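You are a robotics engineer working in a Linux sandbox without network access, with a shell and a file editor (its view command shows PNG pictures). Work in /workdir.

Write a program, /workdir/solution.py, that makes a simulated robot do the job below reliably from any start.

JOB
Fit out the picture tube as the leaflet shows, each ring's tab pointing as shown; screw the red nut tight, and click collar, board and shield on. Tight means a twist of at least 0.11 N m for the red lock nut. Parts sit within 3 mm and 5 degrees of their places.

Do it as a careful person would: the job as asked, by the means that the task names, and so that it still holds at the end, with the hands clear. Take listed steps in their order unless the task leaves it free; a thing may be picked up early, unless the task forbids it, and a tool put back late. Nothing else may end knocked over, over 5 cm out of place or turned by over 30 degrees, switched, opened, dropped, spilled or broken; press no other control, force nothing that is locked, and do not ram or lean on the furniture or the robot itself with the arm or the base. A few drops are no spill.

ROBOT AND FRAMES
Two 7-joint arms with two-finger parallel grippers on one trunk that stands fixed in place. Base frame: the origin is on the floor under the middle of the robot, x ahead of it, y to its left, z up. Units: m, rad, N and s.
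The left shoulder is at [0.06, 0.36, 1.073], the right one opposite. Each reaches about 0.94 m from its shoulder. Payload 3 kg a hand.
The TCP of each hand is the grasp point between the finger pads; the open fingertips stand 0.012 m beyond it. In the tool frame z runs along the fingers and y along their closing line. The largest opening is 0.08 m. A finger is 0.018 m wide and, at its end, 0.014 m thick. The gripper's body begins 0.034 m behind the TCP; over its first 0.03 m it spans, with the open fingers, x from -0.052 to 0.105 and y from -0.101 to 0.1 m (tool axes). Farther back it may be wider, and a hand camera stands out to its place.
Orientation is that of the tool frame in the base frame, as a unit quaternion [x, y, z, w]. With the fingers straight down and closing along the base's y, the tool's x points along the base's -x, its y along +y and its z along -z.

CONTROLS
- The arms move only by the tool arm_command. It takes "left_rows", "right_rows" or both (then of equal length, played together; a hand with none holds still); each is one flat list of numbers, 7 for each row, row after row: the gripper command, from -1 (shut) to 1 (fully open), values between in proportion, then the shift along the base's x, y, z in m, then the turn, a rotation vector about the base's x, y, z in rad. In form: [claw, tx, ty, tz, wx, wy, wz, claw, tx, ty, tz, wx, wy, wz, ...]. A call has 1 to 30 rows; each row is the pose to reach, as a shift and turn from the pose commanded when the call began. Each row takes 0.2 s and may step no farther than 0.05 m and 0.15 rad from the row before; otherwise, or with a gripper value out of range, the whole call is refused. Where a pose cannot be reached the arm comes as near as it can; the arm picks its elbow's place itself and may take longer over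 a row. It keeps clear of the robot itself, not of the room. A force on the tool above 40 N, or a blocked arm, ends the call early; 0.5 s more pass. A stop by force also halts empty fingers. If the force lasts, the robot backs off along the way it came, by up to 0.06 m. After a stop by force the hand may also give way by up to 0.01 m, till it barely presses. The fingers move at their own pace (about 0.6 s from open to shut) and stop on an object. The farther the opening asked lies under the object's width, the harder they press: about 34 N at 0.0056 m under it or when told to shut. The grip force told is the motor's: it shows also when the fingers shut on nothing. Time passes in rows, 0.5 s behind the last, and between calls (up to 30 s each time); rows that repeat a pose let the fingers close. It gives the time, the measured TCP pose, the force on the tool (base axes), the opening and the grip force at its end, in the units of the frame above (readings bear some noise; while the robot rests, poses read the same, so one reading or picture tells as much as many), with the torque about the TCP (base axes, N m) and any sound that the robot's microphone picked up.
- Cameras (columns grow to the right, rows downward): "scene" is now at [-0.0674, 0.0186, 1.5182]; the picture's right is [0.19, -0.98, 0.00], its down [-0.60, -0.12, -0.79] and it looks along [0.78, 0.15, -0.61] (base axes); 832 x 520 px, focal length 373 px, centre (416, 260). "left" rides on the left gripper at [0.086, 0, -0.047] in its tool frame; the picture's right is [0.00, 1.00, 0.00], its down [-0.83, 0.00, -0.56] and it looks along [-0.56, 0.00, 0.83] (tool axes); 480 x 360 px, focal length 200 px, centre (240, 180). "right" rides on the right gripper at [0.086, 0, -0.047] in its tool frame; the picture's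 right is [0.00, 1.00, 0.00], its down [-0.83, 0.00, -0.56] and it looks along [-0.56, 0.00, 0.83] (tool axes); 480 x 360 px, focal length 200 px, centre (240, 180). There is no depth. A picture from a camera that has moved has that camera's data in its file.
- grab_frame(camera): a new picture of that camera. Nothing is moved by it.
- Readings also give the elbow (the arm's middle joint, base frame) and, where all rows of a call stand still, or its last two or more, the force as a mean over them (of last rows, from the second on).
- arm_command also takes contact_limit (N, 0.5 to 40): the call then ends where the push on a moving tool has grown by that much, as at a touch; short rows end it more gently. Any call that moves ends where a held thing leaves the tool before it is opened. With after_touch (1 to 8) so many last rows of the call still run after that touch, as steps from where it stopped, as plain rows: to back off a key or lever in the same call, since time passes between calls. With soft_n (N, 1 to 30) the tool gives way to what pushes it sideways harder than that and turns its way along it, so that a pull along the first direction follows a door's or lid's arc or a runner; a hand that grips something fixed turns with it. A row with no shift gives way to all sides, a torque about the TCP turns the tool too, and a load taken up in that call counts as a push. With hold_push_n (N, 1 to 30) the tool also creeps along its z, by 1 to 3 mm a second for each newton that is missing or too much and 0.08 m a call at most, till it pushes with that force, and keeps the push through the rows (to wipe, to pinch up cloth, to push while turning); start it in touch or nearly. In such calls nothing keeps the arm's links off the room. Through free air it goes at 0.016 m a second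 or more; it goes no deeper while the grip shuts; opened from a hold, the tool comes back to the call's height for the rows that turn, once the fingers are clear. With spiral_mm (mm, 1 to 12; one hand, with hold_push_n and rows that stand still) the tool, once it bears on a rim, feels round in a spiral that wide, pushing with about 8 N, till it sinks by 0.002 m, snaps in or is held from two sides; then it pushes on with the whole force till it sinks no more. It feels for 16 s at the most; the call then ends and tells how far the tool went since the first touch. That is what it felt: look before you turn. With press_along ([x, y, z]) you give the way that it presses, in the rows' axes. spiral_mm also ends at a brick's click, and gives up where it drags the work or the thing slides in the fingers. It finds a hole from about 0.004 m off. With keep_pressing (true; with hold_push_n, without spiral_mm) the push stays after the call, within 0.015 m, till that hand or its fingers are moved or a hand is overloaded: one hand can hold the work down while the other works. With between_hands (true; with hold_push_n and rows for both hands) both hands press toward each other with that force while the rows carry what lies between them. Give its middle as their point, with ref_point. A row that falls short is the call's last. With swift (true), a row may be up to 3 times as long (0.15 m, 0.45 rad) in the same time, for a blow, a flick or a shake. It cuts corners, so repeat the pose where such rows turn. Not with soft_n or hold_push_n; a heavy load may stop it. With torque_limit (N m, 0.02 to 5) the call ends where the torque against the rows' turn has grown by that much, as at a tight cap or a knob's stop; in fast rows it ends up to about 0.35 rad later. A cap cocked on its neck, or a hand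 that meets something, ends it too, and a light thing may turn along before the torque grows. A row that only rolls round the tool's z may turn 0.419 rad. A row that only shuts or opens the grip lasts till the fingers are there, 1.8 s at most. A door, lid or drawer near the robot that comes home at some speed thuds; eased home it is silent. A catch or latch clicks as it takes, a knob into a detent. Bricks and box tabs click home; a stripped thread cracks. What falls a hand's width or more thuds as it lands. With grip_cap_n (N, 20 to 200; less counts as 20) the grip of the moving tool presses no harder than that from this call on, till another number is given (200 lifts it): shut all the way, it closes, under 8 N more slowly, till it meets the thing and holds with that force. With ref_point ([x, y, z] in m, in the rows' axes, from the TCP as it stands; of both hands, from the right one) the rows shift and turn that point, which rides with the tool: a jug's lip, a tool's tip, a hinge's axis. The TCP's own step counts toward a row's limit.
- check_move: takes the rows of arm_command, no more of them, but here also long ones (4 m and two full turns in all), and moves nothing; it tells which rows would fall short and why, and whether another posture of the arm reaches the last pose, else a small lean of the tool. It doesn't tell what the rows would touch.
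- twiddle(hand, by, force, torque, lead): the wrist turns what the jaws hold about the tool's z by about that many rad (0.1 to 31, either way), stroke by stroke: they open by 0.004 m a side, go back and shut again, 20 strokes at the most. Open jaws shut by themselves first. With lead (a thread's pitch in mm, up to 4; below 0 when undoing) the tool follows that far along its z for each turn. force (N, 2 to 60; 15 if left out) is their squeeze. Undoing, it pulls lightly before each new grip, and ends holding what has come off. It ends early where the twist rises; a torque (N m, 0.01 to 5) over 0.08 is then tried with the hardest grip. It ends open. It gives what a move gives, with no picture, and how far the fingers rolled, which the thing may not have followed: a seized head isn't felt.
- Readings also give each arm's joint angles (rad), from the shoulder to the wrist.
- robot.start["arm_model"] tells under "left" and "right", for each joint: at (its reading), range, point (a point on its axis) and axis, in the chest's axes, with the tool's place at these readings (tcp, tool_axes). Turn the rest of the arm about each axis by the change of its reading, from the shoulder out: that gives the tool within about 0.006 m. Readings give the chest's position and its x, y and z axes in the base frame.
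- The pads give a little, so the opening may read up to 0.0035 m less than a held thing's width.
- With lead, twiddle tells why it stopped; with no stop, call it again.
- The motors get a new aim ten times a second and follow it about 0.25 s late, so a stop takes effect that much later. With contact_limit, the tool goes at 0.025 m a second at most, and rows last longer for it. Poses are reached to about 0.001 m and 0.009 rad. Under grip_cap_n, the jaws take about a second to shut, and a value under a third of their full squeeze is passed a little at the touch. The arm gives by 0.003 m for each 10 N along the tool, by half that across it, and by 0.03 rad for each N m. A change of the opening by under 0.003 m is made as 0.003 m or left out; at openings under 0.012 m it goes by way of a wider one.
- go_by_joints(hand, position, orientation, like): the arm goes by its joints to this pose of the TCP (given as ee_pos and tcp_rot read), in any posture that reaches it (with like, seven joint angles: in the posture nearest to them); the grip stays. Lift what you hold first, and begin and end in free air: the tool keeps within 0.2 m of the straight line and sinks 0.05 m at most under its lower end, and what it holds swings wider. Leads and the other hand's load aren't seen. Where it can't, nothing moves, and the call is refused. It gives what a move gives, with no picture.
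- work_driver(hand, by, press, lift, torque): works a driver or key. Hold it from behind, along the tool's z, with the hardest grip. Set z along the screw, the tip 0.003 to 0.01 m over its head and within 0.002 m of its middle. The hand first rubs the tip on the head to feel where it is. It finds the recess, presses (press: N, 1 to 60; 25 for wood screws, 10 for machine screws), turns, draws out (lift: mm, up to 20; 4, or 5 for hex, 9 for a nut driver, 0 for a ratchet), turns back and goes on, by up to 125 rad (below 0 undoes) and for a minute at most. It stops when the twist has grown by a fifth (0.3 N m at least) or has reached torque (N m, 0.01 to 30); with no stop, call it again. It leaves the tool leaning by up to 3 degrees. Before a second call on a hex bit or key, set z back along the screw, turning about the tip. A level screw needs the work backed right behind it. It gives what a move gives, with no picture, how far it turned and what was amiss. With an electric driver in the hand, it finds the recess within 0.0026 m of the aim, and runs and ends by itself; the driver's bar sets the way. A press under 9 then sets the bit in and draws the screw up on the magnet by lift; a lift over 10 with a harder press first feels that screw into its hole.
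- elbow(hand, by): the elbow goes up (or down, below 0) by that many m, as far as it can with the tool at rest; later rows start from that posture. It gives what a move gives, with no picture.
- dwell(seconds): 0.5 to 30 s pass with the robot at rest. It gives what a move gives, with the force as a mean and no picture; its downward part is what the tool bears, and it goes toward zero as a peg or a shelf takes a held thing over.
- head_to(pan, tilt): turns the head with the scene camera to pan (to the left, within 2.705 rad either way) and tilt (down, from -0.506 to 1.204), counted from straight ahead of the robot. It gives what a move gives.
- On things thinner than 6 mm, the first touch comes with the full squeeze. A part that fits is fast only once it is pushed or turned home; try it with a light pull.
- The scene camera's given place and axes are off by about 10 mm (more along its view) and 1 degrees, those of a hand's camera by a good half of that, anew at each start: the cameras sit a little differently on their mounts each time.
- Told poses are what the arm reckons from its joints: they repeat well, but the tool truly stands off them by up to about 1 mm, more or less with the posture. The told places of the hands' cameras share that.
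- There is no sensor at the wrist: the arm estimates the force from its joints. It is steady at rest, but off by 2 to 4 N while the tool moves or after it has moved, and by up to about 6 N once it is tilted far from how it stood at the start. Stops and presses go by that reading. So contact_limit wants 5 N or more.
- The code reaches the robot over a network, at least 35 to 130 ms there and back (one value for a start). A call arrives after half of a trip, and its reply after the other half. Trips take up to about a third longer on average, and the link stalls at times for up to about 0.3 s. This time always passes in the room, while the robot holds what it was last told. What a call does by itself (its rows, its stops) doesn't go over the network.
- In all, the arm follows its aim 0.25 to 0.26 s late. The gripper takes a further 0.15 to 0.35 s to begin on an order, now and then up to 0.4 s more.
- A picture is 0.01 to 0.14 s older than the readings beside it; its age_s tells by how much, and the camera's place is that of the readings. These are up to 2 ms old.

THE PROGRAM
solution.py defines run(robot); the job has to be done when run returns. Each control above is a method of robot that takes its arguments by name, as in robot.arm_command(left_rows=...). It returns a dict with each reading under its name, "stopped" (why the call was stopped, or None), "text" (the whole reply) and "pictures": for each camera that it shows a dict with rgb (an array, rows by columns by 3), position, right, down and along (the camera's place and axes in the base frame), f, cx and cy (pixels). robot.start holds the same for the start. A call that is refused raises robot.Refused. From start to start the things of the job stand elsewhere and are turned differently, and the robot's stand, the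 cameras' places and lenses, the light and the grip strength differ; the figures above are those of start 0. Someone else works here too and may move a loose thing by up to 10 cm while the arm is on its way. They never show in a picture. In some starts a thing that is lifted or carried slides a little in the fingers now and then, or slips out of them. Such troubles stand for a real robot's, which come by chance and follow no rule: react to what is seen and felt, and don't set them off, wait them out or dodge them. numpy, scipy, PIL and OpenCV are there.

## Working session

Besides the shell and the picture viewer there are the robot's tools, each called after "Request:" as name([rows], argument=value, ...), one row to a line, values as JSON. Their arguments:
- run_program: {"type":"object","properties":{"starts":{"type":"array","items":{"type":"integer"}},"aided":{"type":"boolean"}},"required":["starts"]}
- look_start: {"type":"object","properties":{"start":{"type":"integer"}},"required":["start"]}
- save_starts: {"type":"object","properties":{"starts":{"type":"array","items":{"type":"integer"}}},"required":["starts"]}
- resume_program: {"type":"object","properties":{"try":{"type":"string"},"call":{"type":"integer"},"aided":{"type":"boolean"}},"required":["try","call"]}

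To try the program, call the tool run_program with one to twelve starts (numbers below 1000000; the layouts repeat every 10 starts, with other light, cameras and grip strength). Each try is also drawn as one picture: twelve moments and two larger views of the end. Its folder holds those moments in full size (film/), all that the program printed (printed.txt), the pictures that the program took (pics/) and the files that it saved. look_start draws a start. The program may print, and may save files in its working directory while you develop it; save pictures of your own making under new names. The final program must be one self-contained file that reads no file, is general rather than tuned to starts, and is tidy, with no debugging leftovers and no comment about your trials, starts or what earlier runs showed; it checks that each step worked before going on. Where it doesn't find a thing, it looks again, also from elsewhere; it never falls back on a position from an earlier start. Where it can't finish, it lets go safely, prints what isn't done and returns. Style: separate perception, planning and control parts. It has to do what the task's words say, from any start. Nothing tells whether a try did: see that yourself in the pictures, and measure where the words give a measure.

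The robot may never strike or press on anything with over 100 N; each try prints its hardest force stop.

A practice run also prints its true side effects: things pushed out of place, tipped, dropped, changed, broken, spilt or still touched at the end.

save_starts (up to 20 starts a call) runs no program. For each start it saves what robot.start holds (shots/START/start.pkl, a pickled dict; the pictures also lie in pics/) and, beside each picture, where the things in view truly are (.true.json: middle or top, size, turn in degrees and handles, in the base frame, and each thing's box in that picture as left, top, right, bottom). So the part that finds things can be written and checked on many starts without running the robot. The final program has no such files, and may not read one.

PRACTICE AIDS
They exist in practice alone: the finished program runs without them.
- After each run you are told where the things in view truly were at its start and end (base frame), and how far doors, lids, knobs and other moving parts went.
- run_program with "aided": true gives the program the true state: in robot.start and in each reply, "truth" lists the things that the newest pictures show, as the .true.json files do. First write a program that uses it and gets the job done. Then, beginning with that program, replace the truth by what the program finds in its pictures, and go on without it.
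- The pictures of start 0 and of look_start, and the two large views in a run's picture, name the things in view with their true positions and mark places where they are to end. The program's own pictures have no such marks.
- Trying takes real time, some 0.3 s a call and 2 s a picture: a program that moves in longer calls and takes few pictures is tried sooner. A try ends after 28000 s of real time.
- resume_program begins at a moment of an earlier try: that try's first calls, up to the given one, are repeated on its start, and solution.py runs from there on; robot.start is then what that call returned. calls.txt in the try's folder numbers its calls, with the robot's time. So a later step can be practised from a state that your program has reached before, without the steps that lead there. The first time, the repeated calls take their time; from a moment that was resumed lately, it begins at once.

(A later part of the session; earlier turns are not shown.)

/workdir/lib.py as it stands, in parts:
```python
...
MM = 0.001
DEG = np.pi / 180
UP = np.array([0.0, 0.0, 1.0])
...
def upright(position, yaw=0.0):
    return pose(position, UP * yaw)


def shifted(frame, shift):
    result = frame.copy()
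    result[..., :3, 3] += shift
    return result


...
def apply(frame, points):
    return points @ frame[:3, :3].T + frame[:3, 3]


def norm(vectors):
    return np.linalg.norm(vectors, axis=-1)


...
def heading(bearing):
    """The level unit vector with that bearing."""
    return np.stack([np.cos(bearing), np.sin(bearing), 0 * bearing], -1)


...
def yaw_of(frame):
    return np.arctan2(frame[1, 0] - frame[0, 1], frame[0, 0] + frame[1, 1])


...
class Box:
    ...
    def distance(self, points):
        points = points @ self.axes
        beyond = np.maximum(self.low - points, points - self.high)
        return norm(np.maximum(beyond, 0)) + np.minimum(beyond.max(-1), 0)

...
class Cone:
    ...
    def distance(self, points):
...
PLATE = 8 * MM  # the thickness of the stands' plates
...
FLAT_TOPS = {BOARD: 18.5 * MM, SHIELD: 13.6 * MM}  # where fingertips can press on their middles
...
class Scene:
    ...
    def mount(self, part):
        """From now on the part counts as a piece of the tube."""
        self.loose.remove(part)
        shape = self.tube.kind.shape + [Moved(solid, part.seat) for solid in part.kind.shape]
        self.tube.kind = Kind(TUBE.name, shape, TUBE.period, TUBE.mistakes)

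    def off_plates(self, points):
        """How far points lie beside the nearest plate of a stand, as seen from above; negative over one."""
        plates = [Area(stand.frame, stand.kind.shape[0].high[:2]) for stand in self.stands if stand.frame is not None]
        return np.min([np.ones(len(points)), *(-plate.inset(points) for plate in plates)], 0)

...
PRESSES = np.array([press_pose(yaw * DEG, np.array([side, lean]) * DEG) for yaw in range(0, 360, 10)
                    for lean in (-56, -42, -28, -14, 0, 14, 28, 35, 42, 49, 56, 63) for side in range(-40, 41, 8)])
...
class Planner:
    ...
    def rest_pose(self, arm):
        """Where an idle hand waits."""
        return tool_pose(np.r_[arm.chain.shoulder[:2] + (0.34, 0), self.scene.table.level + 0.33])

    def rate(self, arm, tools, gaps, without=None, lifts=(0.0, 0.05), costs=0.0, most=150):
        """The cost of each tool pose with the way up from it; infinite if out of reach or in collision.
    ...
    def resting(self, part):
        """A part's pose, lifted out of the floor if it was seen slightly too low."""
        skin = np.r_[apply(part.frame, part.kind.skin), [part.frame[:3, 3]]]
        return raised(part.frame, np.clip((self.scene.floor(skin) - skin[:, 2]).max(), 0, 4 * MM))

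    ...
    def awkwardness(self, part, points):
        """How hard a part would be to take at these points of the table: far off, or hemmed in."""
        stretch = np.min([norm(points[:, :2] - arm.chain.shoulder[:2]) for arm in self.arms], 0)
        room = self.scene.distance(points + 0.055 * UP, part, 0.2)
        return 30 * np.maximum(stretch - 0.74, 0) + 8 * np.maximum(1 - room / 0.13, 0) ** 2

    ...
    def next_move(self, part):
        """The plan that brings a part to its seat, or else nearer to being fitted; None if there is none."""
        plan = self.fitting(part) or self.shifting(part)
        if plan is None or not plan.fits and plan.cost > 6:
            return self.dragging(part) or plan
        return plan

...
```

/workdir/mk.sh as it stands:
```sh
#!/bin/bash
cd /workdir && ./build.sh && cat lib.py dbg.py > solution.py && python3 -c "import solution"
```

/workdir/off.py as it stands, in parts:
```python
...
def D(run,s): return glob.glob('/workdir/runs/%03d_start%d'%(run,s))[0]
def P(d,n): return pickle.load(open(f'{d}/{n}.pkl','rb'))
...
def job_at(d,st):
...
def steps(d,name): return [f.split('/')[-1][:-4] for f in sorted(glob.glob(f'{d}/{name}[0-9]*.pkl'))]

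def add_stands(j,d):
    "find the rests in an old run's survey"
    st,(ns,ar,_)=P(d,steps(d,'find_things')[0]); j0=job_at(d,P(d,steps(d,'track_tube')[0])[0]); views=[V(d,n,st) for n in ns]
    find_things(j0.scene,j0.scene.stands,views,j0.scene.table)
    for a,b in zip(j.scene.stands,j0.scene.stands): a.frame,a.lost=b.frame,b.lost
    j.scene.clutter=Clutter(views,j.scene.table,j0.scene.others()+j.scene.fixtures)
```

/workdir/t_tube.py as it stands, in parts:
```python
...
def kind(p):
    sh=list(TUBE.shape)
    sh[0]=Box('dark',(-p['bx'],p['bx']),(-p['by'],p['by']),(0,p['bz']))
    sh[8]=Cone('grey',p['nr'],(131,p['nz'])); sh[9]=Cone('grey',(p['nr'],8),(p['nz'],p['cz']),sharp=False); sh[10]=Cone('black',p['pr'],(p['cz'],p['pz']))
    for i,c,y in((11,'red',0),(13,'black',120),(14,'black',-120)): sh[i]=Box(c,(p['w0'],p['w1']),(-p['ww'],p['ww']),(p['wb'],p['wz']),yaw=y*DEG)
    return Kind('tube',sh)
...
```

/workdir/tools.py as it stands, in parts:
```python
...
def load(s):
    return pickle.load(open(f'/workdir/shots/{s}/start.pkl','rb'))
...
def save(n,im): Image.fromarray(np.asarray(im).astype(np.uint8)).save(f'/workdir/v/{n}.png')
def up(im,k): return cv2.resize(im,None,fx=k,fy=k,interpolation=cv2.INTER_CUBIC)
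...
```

```bash
cd /workdir && cat dbg.py off.py t_board.py mkres.py lg.py ctx.sh ed.py
```

```text
# ---- development wrapper (never in the final file) ----
import pickle, time as _time, sys as _sys, traceback as _tb
np.set_printoptions(precision=1, suppress=True, linewidth=200)
_TN = {'tube': 'picture tube', 'coil': 'blue degaussing coil', 'yoke': 'deflection yoke', 'purple ring': 'purple magnet ring', 'green ring': 'green magnet ring', 'yellow ring': 'yellow magnet ring', 'spacer': 'white spacer', 'nut': 'red lock nut', 'collar': 'steel neck collar', 'board': 'brown neck board', 'shield': 'tin shield', 'ring board': 'ring board', 'yoke rest': 'yoke rest', 'board rest': 'board rest'}
class _D: truth = []; n = 0; t = 0; calls = 0; log = None; job = None; depth = 0
def _log(*a):
    if _D.log is None: _D.log = open('log.txt', 'w')
    print('%4.0f c%-3d' % (_D.t, _D.calls) + ' ' * _D.depth, *a, file=_D.log, flush=True)
def _err(kind, frame):
    if frame is None: return 'None'
    T = [t for t in _D.truth or [] if t['name'] == _TN[kind.name]]
    s = '%s y%.0f t%.0f' % (np.round(frame[:3, 3] * 1000, 1).tolist(), yaw_of(frame) / DEG, tilt_of(frame) / DEG)
    if not T: return s
    lo, hi = kind.skin.min(0), kind.skin.max(0); m = (lo + hi) / 2
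    if kind.name == 'yoke': m = np.array([0, 0, 0.035])
    if kind.name == 'tube': m = np.array([0, 0, 0.108])
    c = apply(frame, m); t = min(T, key=lambda t: norm(t['centre'] - c))
    return s + ' ERR %s yaw %.0f tilt %d' % ((c - t['centre']) * 1000, wrap(yaw_of(frame) - (t['yaw'] - 90) * DEG, kind.period) / DEG if kind.period else 0, t['tilt'])
_call = Link.call
def _c(self, control, **a):
    r = _call(self, control, **a); _D.calls += 1; _D.t = r.get('time', _D.t)
    if control == 'grab_frame': _D.truth = r.get('truth')
    else:
        h = a.get('hand') or ('left' if 'left_rows' in a else 'right')
        x = [l.split("joints allow a turn about the tool's z of: ")[0][:130] if 'joints allow' not in l or control != 'twiddle' else l[-130:] for l in r['text'].split('\n') if 'joints allow' not in l or control == 'twiddle']
        x = [l for l in x if not l.startswith('stops so far')]
        x = [l[:130].replace('the force on the tool changed by as much as was asked', 'TOUCH').split('; the commanded')[0] for l in x if not l.startswith(('left_', 'right_', 'time', 'chest', 'head'))]
        o = {k: v for k, v in a.items() if not k.endswith('rows') and k not in ('press_along', 'hand')}
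        e = r[h + '_elbow']; _D.elb = min(getattr(_D, 'elb', 0), e[1])
        if control == 'go_by_joints': o = {}; _D.elbows = getattr(_D, 'elbows', 0) + 1
        if x or o: _log(' ', h[0], control[:7], o, np.round(np.array(r[h + '_ee_pos']) * 1000, 1).tolist(), 'F', r[h + '_contact_force'], 'gap', r[h + '_finger_gap'], 'J3', r[h + '_joint angles'][2], x)
    return r
Link.call = _c
_view = Arm.view
def _v(self, picture=None):
    v = _view(self, picture); _D.n += 1; v.n = _D.n
    pickle.dump((dict(rgb=v.rgb, f=v.focal, cx=240., cy=180., position=v.told[:3, 3], right=v.told[:3, 0], down=v.told[:3, 1], along=v.told[:3, 2]), v.hand, v.tool, v.gap, _D.truth), open('v%03d.pkl' % _D.n, 'wb'))
    return v
Arm.view = _v
def _state():
    j = _D.job; sc = j.scene
    return dict(mount=j.calibration.mount, tint=j.calibration.tint, table=(sc.table.frame, sc.table.half), frames=[None if t.frame is None else t.frame.copy() for t in [sc.tube, sc.stands[0], *sc.parts, *sc.stands[1:]]], loose=[p in sc.loose for p in sc.parts], lost=[t.lost for t in [sc.tube, sc.stands[0], *sc.parts, *sc.stands[1:]]])
def _wrap(name, before, after):
    f = globals()[name]
    def g(*a, **k):
        b = before(*a, **k); st = _state(); t0 = _time.process_time(); _D.fits = []; r = f(*a, **k)
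        pickle.dump((st, b), open('%s%03d.pkl' % (name, _D.n), 'wb'))
        _log(name, 'v%d' % _D.n, after(r, *a, **k), '|', ' '.join('%.2f/%.2f' % x for x in _D.fits[:8])); return r
    globals()[name] = g
_fit = Fit.__init__
def _fi(self, *a, **k): _fit(self, *a, **k); _D.fits.append((self.score, self.support))
Fit.__init__ = _fi; _D.fits = []
_ix = lambda p: _D.job.scene.parts.index(p)
_wrap('confirm', lambda sc, p, vs: (_ix(p), [v.n for v in vs], [v.n for v in p.views]), lambda r, sc, p, vs: '%s %s%s' % (p.kind.name, _err(p.kind, p.frame), ' LOST' * int(p.lost)))
_wrap('held_pose', lambda sc, p, g, v: (_ix(p), g, v.n), lambda r, sc, p, g, v: '%s %s d%s' % (p.kind.name, _err(p.kind, v.tool @ (g if r is None else r)), 'NONE' if r is None else step_between(g, r) / np.repeat([MM, DEG], 3)))
_wrap('track_tube', lambda sc, vs, sl, *a: ([v.n for v in vs], sl), lambda r, sc, *a: _err(sc.tube.kind, sc.tube.frame) + ' LOST' * int(sc.tube.lost))
_wrap('fitted_pose', lambda sc, p, g, vs: (_ix(p), g, [v.n for v in vs]), lambda r, sc, p, g, vs: '%s %s off%s' % (p.kind.name, _err(p.kind, r), '' if r is None else step_between(g, r) / np.repeat([MM, DEG], 3)))
_wrap('find_things', lambda sc, th, vs, ar: ([v.n for v in vs], (ar.frame, ar.half), [t.kind.name for t in th]), lambda r, sc, th, vs, ar: '; '.join('%s %s' % (t.kind.name, 'LOST' if t.lost else np.round(t.frame[:3, 3] * 1000).astype(int).tolist()) for t in th))
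def _step(name):
    f = getattr(Job, name)
    def g(self, *a):
        d = []
        for x in a:
            if isinstance(x, Part): d.append(x.kind.name)
            if isinstance(x, Transfer): d.append('%s yaw %.0f lean %.0f cost %.1f goal %s' % (x.arm.hand, x.grasp.yaw / DEG, x.grasp.lean / DEG, x.cost, np.round(x.goal[:3, 3], 3).tolist()))
            if isinstance(x, Drag): d.append('%s shift %s turn %.0f' % (x.arm.hand, x.shift * 1000, x.turn / DEG))
        if name != 'go': _log(name.upper(), *d)
        _D.depth += 1
        try: return f(self, *a)
        except Failed as e:
            if not hasattr(e, 'seen'): e.seen = 1; _log('FAILED', e); print('%.0f %s: %s' % (_D.t, name, str(e)[:110]))
            raise
        finally: _D.depth -= 1
    setattr(Job, name, g)
for _n in ('go', 'survey', 'find', 'gauge_tube', 'take', 'set_down', 'drag', 'line_up', 'put_on', 'tighten', 'attempt', 'recover', 'approach', 'turn_tab', 'centre', 'press_home'):
    if hasattr(Job, _n): _step(_n)
_init = Job.__init__
def _i(self, robot): _D.job = self; _init(self, robot); pickle.dump(robot.start, open('start.pkl', 'wb'))
Job.__init__ = _i
_sv = Job.survey
def _s(self):
    _sv(self); sc = self.scene
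    pickle.dump(((sc.table.frame, sc.table.half), (sc.clutter.corner, np.float16(sc.clutter.grid)), [(b.frame, b.kind.shape[0].low, b.kind.shape[0].high) for b in sc.fixtures]), open('room.pkl', 'wb'))
Job.survey = _s
_run = run
def run(robot):
    t0 = _time.process_time()
    try: _run(robot)
    except Exception: print(_tb.format_exc()[-900:])
    print('cpu %.0f views %d elbow %.3f x%d loose %s' % (_time.process_time() - t0, _D.n, _D.elb, getattr(_D, 'elbows', 0), [p.kind.name for p in _D.job.scene.loose]))
"offline replay helpers"
import glob, pickle, numpy as np, lib
from lib import *
from tools import grid, save, up, overlay
np.set_printoptions(precision=2, suppress=True, linewidth=200)
def D(run,s): return glob.glob('/workdir/runs/%03d_start%d'%(run,s))[0]
def P(d,n): return pickle.load(open(f'{d}/{n}.pkl','rb'))
def V(d,n,st=None):
    p,h,tool,gap,truth=P(d,'v%03d'%n); v=View(p,h,tool,gap); v.truth=truth; v.n=n
    if st:
        c=Calibration(); c.mount=st['mount']; c.tint=st['tint']; c.correct(v)
    return v
class FakeRobot:
    class Refused(Exception): pass
    def __init__(s,d): s.start=P(d,'start')
def job_at(d,st):
    j=Job(FakeRobot(d)); j.calibration.mount=st['mount']; j.calibration.tint=st['tint']
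    sc=j.scene=Scene(Area(*st['table'])); j.planner=Planner(sc,j.arms)
    for t,f,l in zip([sc.tube,sc.stands[0],*sc.parts,*sc.stands[1:]],st['frames'],st['lost']): t.frame,t.lost=f,l
    for p,l in zip(sc.parts,st['loose']):
        if not l: sc.mount(p)
    try:
        _,(corner,g),fx=P(d,'room'); c=Clutter.__new__(Clutter); c.corner,c.grid=corner,np.float64(g); sc.clutter=c
        sc.fixtures=[Body(Kind('leaflet',[Box(None,*np.c_[lo,hi]/MM)]),f) for f,lo,hi in fx]
    except FileNotFoundError: pass
    return j
TN = {'tube': 'picture tube', 'coil': 'blue degaussing coil', 'yoke': 'deflection yoke', 'purple ring': 'purple magnet ring', 'green ring': 'green magnet ring', 'yellow ring': 'yellow magnet ring', 'spacer': 'white spacer', 'nut': 'red lock nut', 'collar': 'steel neck collar', 'board': 'brown neck board', 'shield': 'tin shield', 'ring board': 'ring board'}
def err(kind,frame,truth):
    T=[t for t in truth or [] if t['name']==TN[kind.name]]
    if not T or frame is None: return np.full(4,np.nan)
    m={'yoke':np.array([0,0,.035]),'tube':np.array([0,0,.108])}.get(kind.name,(kind.skin.min(0)+kind.skin.max(0))/2)
    c=apply(frame,m); t=min(T,key=lambda t:norm(t['centre']-c))
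    return np.r_[(c-t['centre'])*1000, wrap(yaw_of(frame)-(t['yaw']-90)*DEG,kind.period)/DEG if kind.period else 0]
def steps(d,name): return [f.split('/')[-1][:-4] for f in sorted(glob.glob(f'{d}/{name}[0-9]*.pkl'))]

def add_stands(j,d):
    "find the rests in an old run's survey"
    st,(ns,ar,_)=P(d,steps(d,'find_things')[0]); j0=job_at(d,P(d,steps(d,'track_tube')[0])[0]); views=[V(d,n,st) for n in ns]
    find_things(j0.scene,j0.scene.stands,views,j0.scene.table)
    for a,b in zip(j.scene.stands,j0.scene.stands): a.frame,a.lost=b.frame,b.lost
    j.scene.clutter=Clutter(views,j.scene.table,j0.scene.others()+j.scene.fixtures)
"simulate the board's way with ideal execution"
import sys,time
from off import *
import lib
for run,s in [(25,40),(25,42),(25,43),(25,44),(25,45),(25,46),(25,48),(25,49),(23,36),(23,37),(23,38),(23,33)]:
    d=D(run,s)
    for f in steps(d,'confirm'):
        st,b=P(d,f)
        if b[0]==10: break
    else: print(run,s,'no board'); continue
    j=job_at(d,st); add_stands(j,d); pl=j.planner; p=j.scene.parts[10]; out=[]; t0=time.time()
    for a in j.arms: a.aim=pl.rest_pose(a)
    out.append('@%s y%.0f loose%d'%(p.frame[:3,3].round(3),yaw_of(p.frame)/DEG,len(j.scene.loose)))
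    for k in range(6):
        m=pl.next_move(p)
        if m is None: out.append('NONE'); break
        if m.fits: out.append('FIT %.1f'%m.cost); break
        if isinstance(m,Drag):
            p.frame=upright(np.r_[(p.frame[:3,3]+m.shift)[:2],j.scene.table.level],yaw_of(p.frame)+m.turn); out.append('drag%s t%.0f c%.1f'%((m.shift[:2]*1000).round(),m.turn/DEG,m.cost))
        else:
            p.frame=m.goal; out.append('shift lean%.0f c%.1f'%(m.grasp.lean/DEG,m.cost))
    print(run,s,'%.0fs'%(time.time()-t0),' | '.join(out),flush=True)
"mkres.py run start state_pickle 'code' -> solution.py that resumes with that state"
import sys,base64,zlib,pickle,subprocess,textwrap
subprocess.run('./mk.sh',shell=True)
from off import *
d=D(int(sys.argv[1]),int(sys.argv[2])); st=P(d,sys.argv[3])[0]; start=P(d,'start')
for p in start['pictures'].values(): p['rgb']=None
start.pop('truth',None)
blob=base64.b64encode(zlib.compress(pickle.dumps((st,start,P(d,'room'))))).decode()
open('solution.py','a').write('''
import base64, zlib
_BLOB = %r
class _Proxy:
    def __init__(s, r, start): s.__dict__.update(r=r, start=start)
    def __getattr__(s, k): return getattr(s.r, k)
def run(robot):
    st, start, (tb, (corner, g), fx) = pickle.loads(zlib.decompress(base64.b64decode(_BLOB)))
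    job = Job(_Proxy(robot, start)); job.link.readings = robot.start
    job.calibration.mount, job.calibration.tint = st['mount'], st['tint']
    sc = job.scene = Scene(Area(*st['table'])); job.planner = Planner(sc, job.arms); parts = sc.parts
    for t, f, l in zip([sc.tube, sc.stands[0], *sc.parts, *sc.stands[1:]], st['frames'], st['lost']): t.frame, t.lost = f, l
    for p, l in zip(sc.parts, st['loose']):
        if not l: sc.mount(p)
    c = Clutter.__new__(Clutter); c.corner, c.grid = corner, np.float64(g); sc.clutter = c
    sc.fixtures = [Body(Kind('leaflet', [Box(None, *np.c_[lo, hi] / MM)]), f) for f, lo, hi in fx]
    for a in job.arms: a.aim, a.opening = a.tool, a.gap
    def do(*ix):
        for i in ix:
            job.link.clicked = False; t = job.persist(job.attempt, parts[i], 4)
            if t: raise t
            sc.mount(parts[i])
    try:
%s
    except Exception: print(_tb.format_exc()[-900:])
    job.withdraw()
''' % (blob,textwrap.indent(sys.argv[4],' '*8)))
"compact log: only notable lines. usage: lg.py run start [from-pattern] [-a]"
import sys,re,glob,numpy as np
run=int(sys.argv[1]); starts=sys.argv[2].split(',') if len(sys.argv)>2 and sys.argv[2]!='*' else [d.split('start')[1] for d in sorted(glob.glob('runs/%03d_start*'%run))]
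pat=sys.argv[3] if len(sys.argv)>3 else ''; full='-a' in sys.argv; lim=int(sys.argv[-1]) if len(sys.argv)>4 and sys.argv[-1].isdigit() else 999
for s in starts:
    print('==',s); on=not pat; n=0
    for l in open('runs/%03d_start%s/log.txt'%(run,s)):
        l=re.sub(r' +',' ',l.rstrip()); on=on or bool(re.search(pat,l))
        if not on: continue
        show=full or bool(re.search('FAILED|RECOVER|LOST|NONE|DRAG|SET_DOWN|FIND|spiral|snap|twiddle|held thing|leant|blocked|NOTE',l))
        m=re.search(r'ERR \[(.*?)\] yaw (\S+)',l)
        if m:
            e=np.array(m[1].split(),float); show|=np.abs(e).max()>2.2 or abs(float(m[2]))>2.5
        if show and n<lim:
            n+=1; l=l.replace("arm_com ","").replace("'contact_limit': 6","cl").replace("stopped in row","row").replace(" (right hand)","").replace(" (left hand)","")
            print(l[:300 if 'spiral' in l or 'twiddle' in l else 200])
#!/bin/bash
# ctx.sh RUN START PATTERN BEFORE AFTER [width]
grep -m1 -B$4 -A$5 -E "$3" runs/$(printf %03d $1)_start$2/log.txt | sed -e "s/arm_com //; s/{'contact_limit': 6}/cl/; s/  */ /g; s/stopped in row/row/; s/ (right hand)//; s/ (left hand)//; s/'stops so far[^']*',* *//; s/the \(left\|right\) tool went since the first touch/went/; s/hold_push_n/push/" | cut -c1-${6:-210}
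def sub(p,*pairs):
    p='/workdir/'+(p if '.' in p else __import__('glob').glob('/workdir/src/'+p+'*')[0][9:]); s=open(p).read()
    for a,b in pairs:
        if isinstance(a,tuple): a=s[s.index(a[0]):s.index(a[1],s.index(a[0]))] if a[1] else s[s.index(a[0]):]
        assert s.count(a)==1,(p,a,s.count(a)); s=s.replace(a,b)
    open(p,'w').write(s)
```

```bash
cd /workdir && export OMP_NUM_THREADS=1 && cat > t.py <<'E'
from off import *
import lib,time
d=D(23,38)
for f in steps(d,'confirm'):
    st,b=P(d,f)
    if b[0]==10: break
j=job_at(d,st); add_stands(j,d); pl=j.planner; sc=j.scene; p=sc.parts[10]
for a in j.arms: a.aim=pl.rest_pose(a)
print(f,'loose',[q.kind.name for q in sc.loose])
for t in sc.things: print(t.kind.name, None if t.frame is None else (t.frame[:3,3].round(3), round(yaw_of(t.frame)/DEG)))
print(sc.table.frame[:3,3],sc.table.half, yaw_of(sc.table.frame)/DEG)
pickle.dump((st,[s.frame for s in sc.stands],sc.clutter.corner,sc.clutter.grid),open('tt.pkl','wb'))
part=p
foot = np.r_[part.frame[:2, 3], sc.table.level]
for bearing in range(0,360,24):
    row=[]
    for length in (0.02,0.05,0.1,0.13):
        track=foot+np.outer(np.linspace(0,1,14),length*heading(bearing*DEG))
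        gain=(pl.awkwardness(part,foot[None])-pl.awkwardness(part,track[-1:]))[0]
        skin=part.kind.skin; sq=[]
        for room, wanted in ((sc.distance(track + 12 * MM * UP, part), 0.9 * part.kind.radius),(sc.off_plates(track), norm(skin[skin[:, 2] < PLATE, :2]).max() + 5 * MM)):
            sq.append(max(min(wanted,room[0])-room.min(),0)/wanted)
        row.append('%5.1f %.2f %.2f'%(gain,*sq))
    print(bearing,' | '.join(row))
frame=pl.resting(part); top=apply(frame,UP*FLAT_TOPS[part.kind])
for arm in j.arms:
    s=pl.rate(arm, shifted(PRESSES, top), 0.0, part, (0.0, 0.04), 2 * (1 + PRESSES[:, 2, 2]), most=1500)
    print(arm.hand,np.isfinite(s).sum(),np.sort(s)[:8])
E
python3 t.py; cat t_top.py
```

```text
confirm032 loose ['yoke', 'purple ring', 'spacer', 'green ring', 'spacer', 'yellow ring', 'spacer', 'nut', 'collar', 'board', 'shield']
tube (array([0.67, 0.15, 0.86]), -6)
yoke (array([0.74, 0.47, 0.86]), -179)
purple ring (array([ 0.69, -0.03,  0.88]), 179)
spacer (array([ 0.76, -0.03,  0.88]), 3)
green ring (array([ 0.69, -0.1 ,  0.88]), 179)
spacer (array([ 0.75, -0.17,  0.88]), 2)
yellow ring (array([ 0.69, -0.17,  0.88]), 179)
spacer (array([ 0.75, -0.1 ,  0.88]), -3)
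nut (array([ 0.75, -0.23,  0.88]), -5)
collar (array([ 0.69, -0.23,  0.88]), 0)
board (array([0.95, 0.51, 0.86]), 99)
shield (array([ 0.58, -0.02,  0.86]), 149)
ring board (array([ 0.7 , -0.13,  0.86]), 179)
yoke rest (array([0.91, 0.34, 0.86]), 0)
board rest (array([0.91, 0.46, 0.86]), 0)
[0.79 0.25 0.86] [0.24 0.55] 0.0
0  -1.4 0.00 0.00 |  -4.8 0.26 0.00 | -12.2 1.54 0.00 | -17.8 2.31 0.00
24  -1.3 0.00 0.00 |  -4.3 0.15 0.00 | -11.0 1.32 0.00 | -15.9 2.02 0.00
48  -0.9 0.00 0.00 |  -3.0 0.00 0.00 |  -7.5 0.69 0.00 | -10.6 1.21 0.00
72  -1.1 0.00 0.00 |  -2.4 0.33 0.00 |  -3.1 0.41 0.00 |  -4.4 0.42 0.00
96  -1.1 0.00 0.00 |  -3.0 0.64 0.00 |  -4.0 1.12 0.00 |  -3.9 1.12 0.00
120  -1.0 0.00 0.00 |  -3.0 0.51 0.00 |  -4.7 1.21 0.00 |  -3.7 1.20 0.00
144  -0.5 0.00 0.00 |  -1.6 0.15 0.00 |  -0.9 0.36 0.00 |   1.1 0.35 0.00
168  -0.0 0.00 0.00 |   0.2 0.00 0.00 |   2.5 0.00 0.00 |   3.9 0.00 0.00
192  -0.1 0.00 0.00 |   0.3 0.07 0.35 |   2.9 0.07 0.74 |   3.4 0.07 0.78
216  -0.4 0.00 0.45 |  -0.7 0.57 1.70 |   1.5 0.69 2.48 |   3.6 0.68 2.44
240  -0.6 0.00 0.85 |  -1.2 0.63 2.30 |   0.5 0.79 2.72 |   0.5 0.78 2.66
264  -0.6 0.00 0.66 |  -1.0 0.15 0.89 |  -0.4 0.16 1.10 |  -1.5 0.66 1.71
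288  -0.5 0.00 0.27 |  -0.8 0.00 0.25 |  -2.3 0.00 0.17 |  -3.3 0.01 0.29
312  -0.8 0.00 0.07 |  -2.7 0.00 0.02 |  -6.8 0.69 0.02 |  -9.8 1.21 0.03
336  -1.2 0.00 0.00 |  -4.2 0.15 0.00 | -10.6 1.32 0.00 | -15.5 2.02 0.00
left 51 [1.38 1.39 1.39 1.43 1.44 1.44 1.49 1.51]
right 0 [inf inf inf inf inf inf inf inf]
from t_why import *
ims=[]
for s in map(int,sys.argv[1:]):
    st,views,c=calibrated(s); sc,arms,pl=setup(s,0)
    area=Area(upright((0.8,0.05,0.86)),(0.26,0.56)); top=TopView(views,area,1.4*MM)
    tot=0;W=1e-9
    for v in views:
        w=v.steepness**6/np.float32(v.eye[2]-0.86)**4
        tot=tot+np.dstack([top.warp(v,np.float32(v.rgb[...,k])*w,0.005) for k in range(3)]); W=W+top.warp(v,w,0.005)
    im=np.clip(tot/W[...,None],0,255).astype(np.uint8)
    P=top.place(*np.meshgrid(*map(np.arange,top.size))).reshape(-1,3)
    for z,col in((0.012,(0,255,255)),(0.08,(255,0,255)),(0.16,(255,255,0))):
        d=sc.distance(P+UP*z).reshape(im.shape[:2])<0; im[d&~ndimage.binary_erosion(d)]=col
    ims.append(im.transpose(1,0,2)[::-1,::-1])
save('top',grid(ims,2))
```

```bash
cd /workdir && export OMP_NUM_THREADS=1 && cat > t.py <<'E'
from off import *
import lib,time
d=D(23,38)
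st,sf,corner,g=pickle.load(open('tt.pkl','rb'))
j=job_at(d,st); pl=j.planner; sc=j.scene; p=sc.parts[10]
for s,f in zip(sc.stands,sf): s.frame,s.lost=f,False
sc.clutter.corner,sc.clutter.grid=corner,g
for a in j.arms: a.aim=pl.rest_pose(a)
def sim():
    out=[]; f0=p.frame
    for k in range(6):
        m=pl.next_move(p)
        if m is None: out.append('NONE'); break
        if m.fits: out.append('FIT %.1f'%m.cost); break
        if isinstance(m,Drag):
            p.frame=upright(np.r_[(p.frame[:3,3]+m.shift)[:2],j.scene.table.level],yaw_of(p.frame)+m.turn); out.append('drag%s t%.0f c%.1f'%((m.shift[:2]*1000).round(),m.turn/DEG,m.cost))
        else:
            p.frame=m.goal; out.append('shift lean%.0f c%.1f'%(m.grasp.lean/DEG,m.cost))
    print(out); p.frame=f0
sim(); sc.mount(sc.parts[1]); sim()
X,Y=np.meshgrid(np.arange(0.55,1.03,0.002),np.arange(0.1,0.8,0.002),indexing='ij'); Pn=np.c_[X.ravel(),Y.ravel(),np.full(X.size,0.86)]
im=np.zeros(X.shape+(3,),np.uint8)
for z,c in ((0.012,(90,90,90)),(0.025,(0,160,0)),(0.05,(200,0,0)),(0.12,(255,255,0))):
    im[sc.distance(Pn+UP*z).reshape(X.shape)<0]=c
im[(np.abs(sc.off_plates(Pn))<0.001).reshape(X.shape)]=(255,255,255)
save('a',up(im[::-1,::-1],3))
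E
python3 t.py
```

```text
['NONE']
['drag[-130.    0.] t20 c-8.2', 'FIT 0.6']
```

View /workdir/v/a.png

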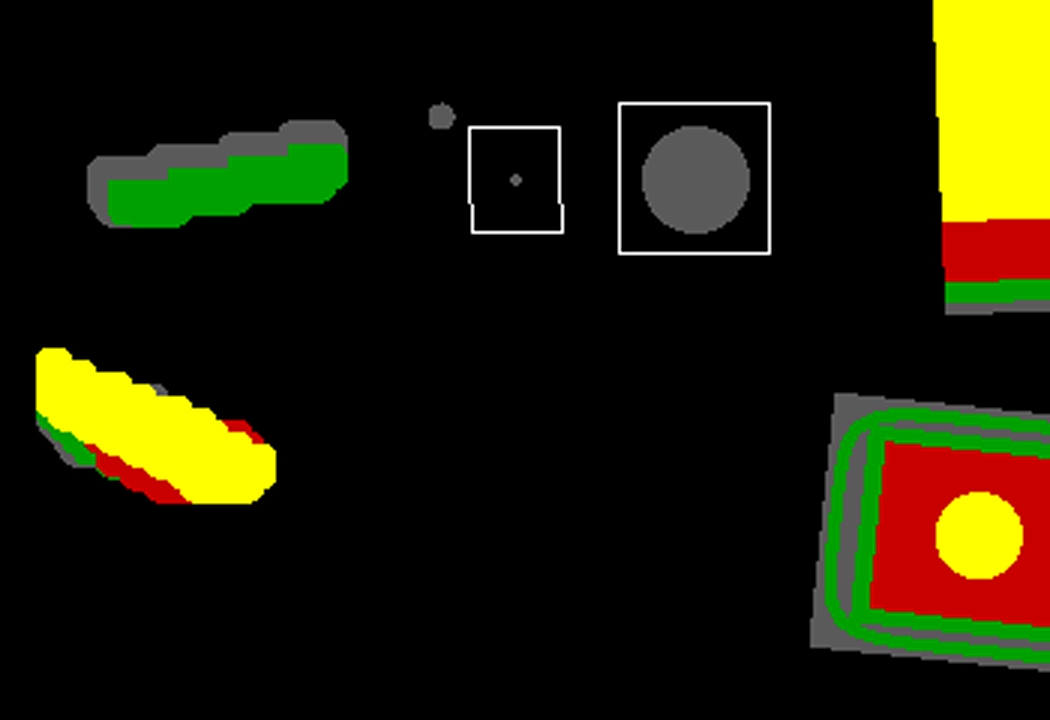

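```bash
cd /workdir && export OMP_NUM_THREADS=1 && grep -c go_by_j runs/028_start44/log.txt; grep -E "leant|go_by" runs/028_start44/log.txt | cut -c1-220 | tail -8; cat src/50_kinematics.py; ls runs/025_start43 | grep -E "confirm|track" | tail -12; grep -nE "ATTEMPT" runs/025_start42/log.txt | tail -5
```

```text
6
 830 c1     r go_by_j {'e': [0.2059, -0.297, 1.3581]} [593.3, -147.0, 921.7] F [-0.2, -0.5, 0.8] gap 0.0421 J3 -0.003 []
 836 c4        r go_by_j {'e': [-0.08, -0.3602, 1.3681]} [399.9, -359.6, 1189.8] F [0.5, -0.2, 1.5] gap 0.0421 J3 0.002 []
 861 c18       l go_by_j {'e': [0.2639, 0.1829, 1.2571]} [596.9, -149.6, 962.0] F [-1.2, -0.8, -0.9] gap 0.0449 J3 0.012 []
 872 c25        r go_by_j {'e': [-0.0801, -0.36, 1.368]} [399.8, -359.7, 1190.0] F [2.5, 0.9, 2.0] gap 0.0452 J3 0.002 []
 920 c54       l go_by_j {'e': [-0.079, 0.3611, 1.368]} [399.8, 360.3, 1189.8] F [-0.6, -0.5, 1.1] gap 0.0449 J3 -0.003 []
 962 c79       l go_by_j {'e': [0.2521, 0.2239, 1.3]} [620.3, -52.4, 968.6] F [-1.0, -0.1, -1.1] gap 0.0519 J3 0.033 []
# ======================================================================================
# Planning
# ======================================================================================

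def hand_spheres():
    """Spheres that fill the hand and wrist: x, y, z, radius (tool frame) and the finger they ride on."""
    spheres = [(0, 0, z, radius, 0) for z, radius in ((-135, 52), (-170, 52), (-203, 60), (-237, 58))]
    spheres += [(87, 0, -49, 22, 0), (78, 0, -76, 18, 0), (50, 0, -90, 16, 0), (0, 68, -122, 25, 0), (0, -68, -122, 25, 0)]
    spheres += [(-44, y, z, 9, 0) for y in (-11, 11) for z in (-52, -73)] + [(-30, 0, -56, 12, 0)]
    for y in np.linspace(-96, 96, 17):
        spheres += [(x, y, -40, 6, 0) for x in (-14, 0, 14)]
    for y in np.linspace(-86, 86, 9):
        spheres += [(x * side, y, z, 17, 0) for x, z in ((10, -58), (16, -83)) for side in (-1, 1)]
    for side in (-1, 1):
        spheres += [(x, side * y, z, 0, side) for x in (-9, 0, 9) for y in (0, 7, 14) for z in (FINGERTIP / MM, 3)]
        spheres += [(0, side * 10, -6, 10, side), (0, side * 14, -16, 12, side), (0, side * 15, -27, 12, side)]
    return np.array(spheres) * [MM, MM, MM, MM, 1]


class Chain:
    """The kinematics and the bulk of one arm, with its elbow up."""

    HAND = hand_spheres()
    # Spheres of the forearm: how far back from the wrist, how far to the inner side, radius.
    FOREARM = np.array([(0, 0, 56), (0, 40, 56), (0, 76, 56), (45, 90, 42), (90, 85, 40), (135, 68, 42),
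                        (180, 35, 55), (230, 0, 62), (290, 0, 62)]) * MM
    RADII = np.r_[HAND[:, 3], FOREARM[:, 2], 0.11]
    FREE = [0, 1, 3, 4, 5, 6]

    def __init__(self, model, chest):
        self.at, self.anchors = np.array(model["at"]), apply(chest, np.array(model["point"]))
        self.axes = unit(np.array(model["axis"])) @ chest[:3, :3].T
        self.tool = chest @ pose(model["tcp"], Rotation.from_matrix(np.transpose(model["tool_axes"])).as_rotvec())
        self.shoulder = self.anchors[0]
        self.inward = -np.sign(model["point"][0][1])
        self.low, self.high = np.array(model["range"]).T + [[0.2], [-0.2]]
        self.low[3], self.low[5] = 0.62, 0.3  # short of the stretched elbow and the straight wrist

    def forward(self, joints):
        """Tool poses, and points on and directions of the joint axes, for rows of joint angles."""
        moved, anchors, axes = np.eye(4)[None], [], []
        for anchor, axis, angles in zip(self.anchors, self.axes, (joints - self.at).T):
            turn = np.tile(np.eye(4), (len(joints), 1, 1))
            turn[:, :3, :3] = Rotation.from_rotvec(np.outer(angles, axis)).as_matrix()
            turn[:, :3, 3] = anchor - turn[:, :3, :3] @ anchor
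            moved = moved @ turn
            anchors.append(moved[:, :3, :3] @ anchor + moved[:, :3, 3])
            axes.append(moved[:, :3, :3] @ axis)
        return moved @ self.tool, np.stack(anchors, 1), np.stack(axes, 1)

    def bearing(self, points):
        return np.arctan2(points[..., 1] - self.shoulder[1], points[..., 0] - self.shoulder[0])

    def solve(self, tools):
        """Joint angles for tool poses, and how awkward they are (infinite where out of reach)."""
        joints = np.tile([0.0, 0.4, 0.0, 1.4, 0.0, 1.2, 0.0], (len(tools), 1))
        joints[:, 0] = self.bearing(tools[:, :3, 3] - 0.2 * tools[:, :3, 2]) * self.axes[0, 2]
        now, _, axes = self.forward(joints)
        roll = now[:, :3, :3].transpose(0, 2, 1) @ tools[:, :3, :3]
        joints[:, 6] = np.arctan2(roll[:, 1, 0] - roll[:, 0, 1], roll[:, 0, 0] + roll[:, 1, 1])
        joints[:, 6] *= (axes[:, 6] * now[:, :3, 2]).sum(1)
        for _ in range(10):
            now, anchors, axes = self.forward(joints)
            turn = Rotation.from_matrix(tools[:, :3, :3] @ now[:, :3, :3].transpose(0, 2, 1)).as_rotvec()
            miss = np.c_[tools[:, :3, 3] - now[:, :3, 3], 0.3 * turn]
            slopes = np.dstack([np.cross(axes, now[:, None, :3, 3] - anchors), 0.3 * axes])[:, self.FREE]
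            step = np.linalg.solve(slopes @ slopes.transpose(0, 2, 1) + 2e-5 * np.eye(6), slopes @ miss[..., None])[..., 0]
            joints[:, self.FREE] += step / np.maximum(np.abs(step).max(1, keepdims=True) / 0.6, 1)
            joints[:, 3] = np.maximum(joints[:, 3], self.low[3] - 0.05)
        middle = (self.low[6] + self.high[6]) / 2
        joints[:, 6] = middle + wrap(joints[:, 6] - middle)
        room = np.minimum(joints - self.low, self.high - joints)
        strain = (np.maximum(1 - room / 0.45, 0) ** 2).sum(1)
        return joints, np.where((norm(miss) < MM) & (room.min(1) > 0), strain, np.inf)

    def spheres(self, joints, gaps):
        """The middles of the spheres with the RADII, for rows of joint angles and finger gaps."""
        tools, anchors, axes = self.forward(joints)
        hand = self.HAND[:, :3] + np.multiply.outer(np.broadcast_to(gaps, len(joints)) / 2, np.outer(self.HAND[:, 4], (0, 1, 0)))
        hand = hand @ tools[:, :3, :3].transpose(0, 2, 1) + tools[:, None, :3, 3]
        back = axes[:, 4] * np.sign((axes[:, 4] * (anchors[:, 3] - anchors[:, 4])).sum(1, keepdims=True))
        forearm = anchors[:, None, 4] + self.FOREARM[:, :2] @ np.stack([back, self.inward * axes[:, 5]], 1)
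        return np.concatenate([hand, forearm, anchors[:, None, 3]], 1)


track_tube082.pkl
track_tube083.pkl
track_tube084.pkl
track_tube089.pkl
track_tube090.pkl
track_tube091.pkl
track_tube096.pkl
track_tube099.pkl
track_tube100.pkl
track_tube104.pkl
track_tube108.pkl
track_tube116.pkl
128: 449 c242 ATTEMPT spacer
142: 480 c263 ATTEMPT nut
171: 674 c322 ATTEMPT collar
185: 712 c347 ATTEMPT board
197: 741 c366 ATTEMPT shield
```

```bash
cd /workdir && export OMP_NUM_THREADS=1 && sed -n 171,215p runs/025_start42/log.txt | cut -c1-200; sed -n 320,324p runs/025_start42/calls.txt | cut -c1-150
```

```text
 674 c322 ATTEMPT collar
 674 c322  APPROACH collar
 681 c326   confirm v85 collar [680.8, -237.8, 876.3] y0 t0 | 0.83/0.93 0.84/0.93 0.80/0.92 0.82/0.92
 681 c326  TAKE collar left yaw 300 lean -18 cost 2.2 goal [0.729, 0.155, 1.04]
 688 c331     l arm_com {'contact_limit': 6} [679.5, -235.3, 891.9] F [-2.9, -1.5, -1.0] gap 0.0451 J3 0.22 []
 693 c335   held_pose v86 collar [681.8, -237.4, 922.5] y0 t0 d[ 0.   0.   0.1 -0.   0.   0. ] | 0.50/0.78 0.50/0.78
 693 c335  LINE_UP
 696 c337   held_pose v87 collar [730.0, 154.9, 1085.9] y4 t0 d[-0.2  0.   0.2 -0.1  0.3  0. ] | 0.50/0.87 0.50/0.87
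 696 c337   track_tube v87 [728.9, 154.4, 859.8] y-176 t0 | 0.66/0.63
 700 c340  PUT_ON
 702 c341     l arm_com {'contact_limit': 6} [727.7, 157.2, 1077.1] F [-3.1, 1.1, -2.8] gap 0.0302 J3 0.272 ['stopped in row 9 (left hand): TOUCH']
 704 c342     l arm_com {'contact_limit': 6} [727.6, 157.4, 1062.2] F [-3.2, 0.3, -2.2] gap 0.0302 J3 0.274 ['stopped in row 7 (left hand): TOUCH']
 706 c343     l arm_com {'contact_limit': 6} [727.6, 157.6, 1057.5] F [-4.4, 0.6, 0.3] gap 0.0302 J3 0.274 ['stopped in row 4 (left hand): TOUCH']
 708 c344     l arm_com {'hold_push_n': 29} [727.5, 158.1, 1055.7] F [-10.3, 3.0, 28.6] gap 0.0302 J3 0.276 ['heard: snap']
 712 c347 ATTEMPT board
 712 c347  APPROACH board
 716 c351   confirm v89 board [787.7, 482.7, 859.5] y166 t0 | 0.65/0.76 0.67/0.73 0.66/0.73 0.65/0.73
 716 c351  TAKE board left yaw 180 lean 0 cost 0.0 goal [0.73, 0.154, 1.065]
 722 c354     l arm_com {'contact_limit': 6} [787.9, 482.7, 876.6] F [-2.1, -1.0, 0.2] gap 0.0702 J3 -0.038 []
 726 c358   held_pose v90 board [788.1, 483.1, 907.1] y165 t0 d[-0.2  0.1 -0.2 -0.3 -0.   0.3] | 0.62/0.78 0.60/0.79
 726 c358  LINE_UP
 731 c360   held_pose v91 board [729.4, 154.2, 1085.1] y-176 t0 d[ 0.1  0.1  0.1 -0.2  0.3 -0.2] | 0.53/0.81 0.54/0.80
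 731 c360   track_tube v91 [728.6, 154.9, 859.8] y-176 t0 | 0.55/0.55
 732 c361  PUT_ON
 734 c362     l arm_com {'contact_limit': 6} [729.4, 155.2, 1082.8] F [-2.1, -1.6, 1.1] gap 0.0547 J3 0.038 ['stopped in row 7 (left hand): TOUCH']
 737 c363     l arm_com {'hold_push_n': 29} [729.7, 155.2, 1081.5] F [-0.8, -0.4, 26.8] gap 0.0547 J3 0.038 ['heard: snap']
 741 c366 ATTEMPT shield
 741 c366  APPROACH shield
 746 c370   confirm v93 shield [594.7, 114.2, 859.4] y-108 t0 | 0.84/0.87 0.79/0.86 0.70/0.90 0.68/0.92
 746 c370  TAKE shield left yaw 90 lean 0 cost 2.5 goal [0.735, 0.155, 1.079]
 754 c375     l arm_com {'contact_limit': 6} [594.8, 113.8, 875.8] F [-3.2, -2.3, 0.0] gap 0.0417 J3 0.136 []
 758 c379   held_pose v94 shield [595.0, 114.5, 906.7] y-108 t0 d[-0.1  0.  -0.  -0.  -0.3 -0.6] | 0.60/0.95 0.56/0.93
 758 c379  LINE_UP
 765 c381   held_pose v95 shield [735.9, 156.2, 1099.3] y-177 t0 d[ 0.3  0.2 -0.1  0.1  0.5  1. ] | 0.60/0.97 0.58/0.96
 765 c381   track_tube v95 [728.6, 155.3, 859.8] y-176 t0 | 0.69/0.59
 767 c382  PUT_ON
 769 c383     l arm_com {'contact_limit': 6} [735.4, 155.7, 1097.0] F [-2.7, -0.1, -0.2] gap 0.0272 J3 0.244 ['stopped in row 7 (left hand): TOUCH']
 772 c384     l arm_com {'hold_push_n': 29} [735.0, 155.7, 1095.4] F [-4.5, 1.8, 28.3] gap 0.0272 J3 0.244 ['heard: snap']
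 781 c389   l go_by_j {} [399.7, 360.2, 1189.9] F [-1.5, -0.9, -1.7] gap 0.0392 J3 0.002 ['fold elbow [-0.08, 0.36, 1.3679]']
320 673.2 s twiddle
321 674.5 s arm_command
322 674.6 s grab_frame
323 679.6 s arm_command
324 679.6 s grab_frame
```

```bash
cd /workdir && export OMP_NUM_THREADS=1 && python3 mkres.py 25 42 confirm085 '
job.arms[1].parked=True
_press=Arm.press
def weak(self,force,*a,**k):
    if force!=29: _press(self,force,*a,**k)
Arm.press=weak
do(9,10,11)'
```

```text
(no output)
```

Request:
resume_program(try="025_start42", call=322)

```text
start 42: the program ran to its end; ended at 794 s after 79 calls; force stops 0; side effects: none; picture: runs/029_start42/film.png
truly, at the start (base frame, m): picture tube middle [0.729, 0.155, 0.968], turned -86.0 degrees; blue degaussing coil middle [0.71, 0.397, 0.865], turned -22.0 degrees; deflection yoke middle [0.636, 0.464, 0.905], turned -71.0 degrees; purple magnet ring middle [0.707, -0.04, 0.878], turned -100.0 degrees; white spacer middle [0.782, -0.052, 0.878], turned -100.0 degrees; green magnet ring middle [0.696, -0.105, 0.878], turned -100.0 degrees; white spacer middle [0.77, -0.118, 0.878], turned -100.0 degrees; yellow magnet ring middle [0.685, -0.171, 0.878], turned -100.0 degrees; white spacer middle [0.759, -0.184, 0.878], turned -100.0 degrees; red lock nut middle [0.748, -0.25, 0.88], turned -10.0 degrees; steel neck collar middle [0.681, -0.238, 0.88], turned -10.0 degrees; brown neck board middle [0.893, 0.208, 0.871], turned -165.0 degrees; tin shield middle [0.595, 0.114, 0.867], turned 161.0 degrees; ring board middle [0.711, -0.142, 0.869], turned -100.0 degrees; leaflet middle [0.936, -0.075, 0.993], turned -90.0 degrees; small spray bottle trigger middle [0.72, 0.619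, 1.04], turned to -0.0 degrees (shut 0.0, open 20.0)
truly, at the end (base frame, m): picture tube middle [0.729, 0.155, 0.968], turned -86.0 degrees; blue degaussing coil middle [0.728, 0.157, 0.887], turned 94.0 degrees; deflection yoke middle [0.728, 0.155, 0.999], turned -85.0 degrees; purple magnet ring middle [0.729, 0.162, 1.006], turned -175.0 degrees; white spacer middle [0.729, 0.154, 1.027], turned -100.0 degrees; green magnet ring middle [0.722, 0.154, 1.015], turned -84.0 degrees; yellow magnet ring middle [0.729, 0.147, 1.023], turned 5.0 degrees; red lock nut middle [0.729, 0.155, 1.034], turned -20.0 degrees; steel neck collar middle [0.729, 0.155, 1.045], turned -6.0 degrees; brown neck board middle [0.729, 0.155, 1.076], turned -86.0 degrees; tin shield middle [0.735, 0.155, 1.087], turned 94.0 degrees
truly, parts that move: small spray bottle trigger turns from 0 (shut) to 20 (open) degrees: -0 at the start, -0 to -0 on the way, -0 at the end; right door of the cupboard turns from 0 (shut) to 110 (open) degrees: 0 at the start, 0 to 0 on the way, 0 at the end
```

```bash
cd /workdir && cat runs/029_start42/printed.txt; grep -E "PRESS_HOME|hold_push|FAILED|ATTEMPT" runs/029_start42/log.txt | cut -c1-200
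```

```text
   0 c0   ATTEMPT collar
 702 c18   PRESS_HOME
 712 c25      l arm_com {'hold_push_n': 30} [732.7, 151.3, 1063.4] F [-9.5, 2.4, 29.7] gap 0.0242 J3 0.262 ['heard: snap']
 714 c27  ATTEMPT board
 739 c44   PRESS_HOME
 748 c50      l arm_com {'hold_push_n': 30} [730.0, 155.2, 1096.1] F [-5.5, 0.9, 31.4] gap 0.0 J3 0.044 ['heard: snap']
 750 c52  ATTEMPT shield
 778 c70   PRESS_HOME
 786 c75      l arm_com {'hold_push_n': 30} [736.1, 155.5, 1105.4] F [-6.9, 0.0, 29.4] gap 0.0 J3 0.248 ['heard: snap']
```

```bash
cd /workdir && grep -H "slipped" runs/*/log.txt | cut -c1-150; echo; ls runs | tr '\n' ' '; echo; grep -H "LOST" runs/0{2[0-5]}*/log.txt | cut -c1-170 | head -40
```

```text
runs/022_start27/log.txt: 126 c68    FAILED the board slipped out of the fingers
runs/023_start33/log.txt: 238 c128    FAILED the yoke slipped out of the fingers
runs/023_start34/log.txt: 570 c316    FAILED the nut slipped out of the fingers
runs/023_start34/log.txt: 754 c372    FAILED the collar slipped out of the fingers
runs/025_start40/log.txt: 344 c185    FAILED the green ring slipped out of the fingers

002_start4 003_start1 004_start1 005_start1 006_start1 007_start1 008_start1 009_start1 010_start1 011_start1 012_start1 013_start10 013_start11 013_start12 013_start13 013_start14 013_start15 013_start16 013_start17 013_start18 013_start19 014_start10 014_start11 014_start12 014_start13 014_start14 014_start15 014_start16 014_start19 015_start1 016_start1 017_start1 017_start5 017_start7 017_start9 018_start1 018_start5 018_start7 018_start9 019_start0 019_start21 019_start3 019_start8 020_start3 021_start8 022_start20 022_start22 022_start23 022_start24 022_start25 022_start26 022_start27 022_start29 023_start30 023_start31 023_start32 023_start33 023_start34 023_start36 023_start37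 023_start38 024_start36 025_start40 025_start41 025_start42 025_start43 025_start44 025_start45 025_start46 025_start47 025_start48 025_start49 026_start43 027_start44 028_start44 029_start42 grep: runs/0{2[0-5]}*/log.txt: No such file or directory
```

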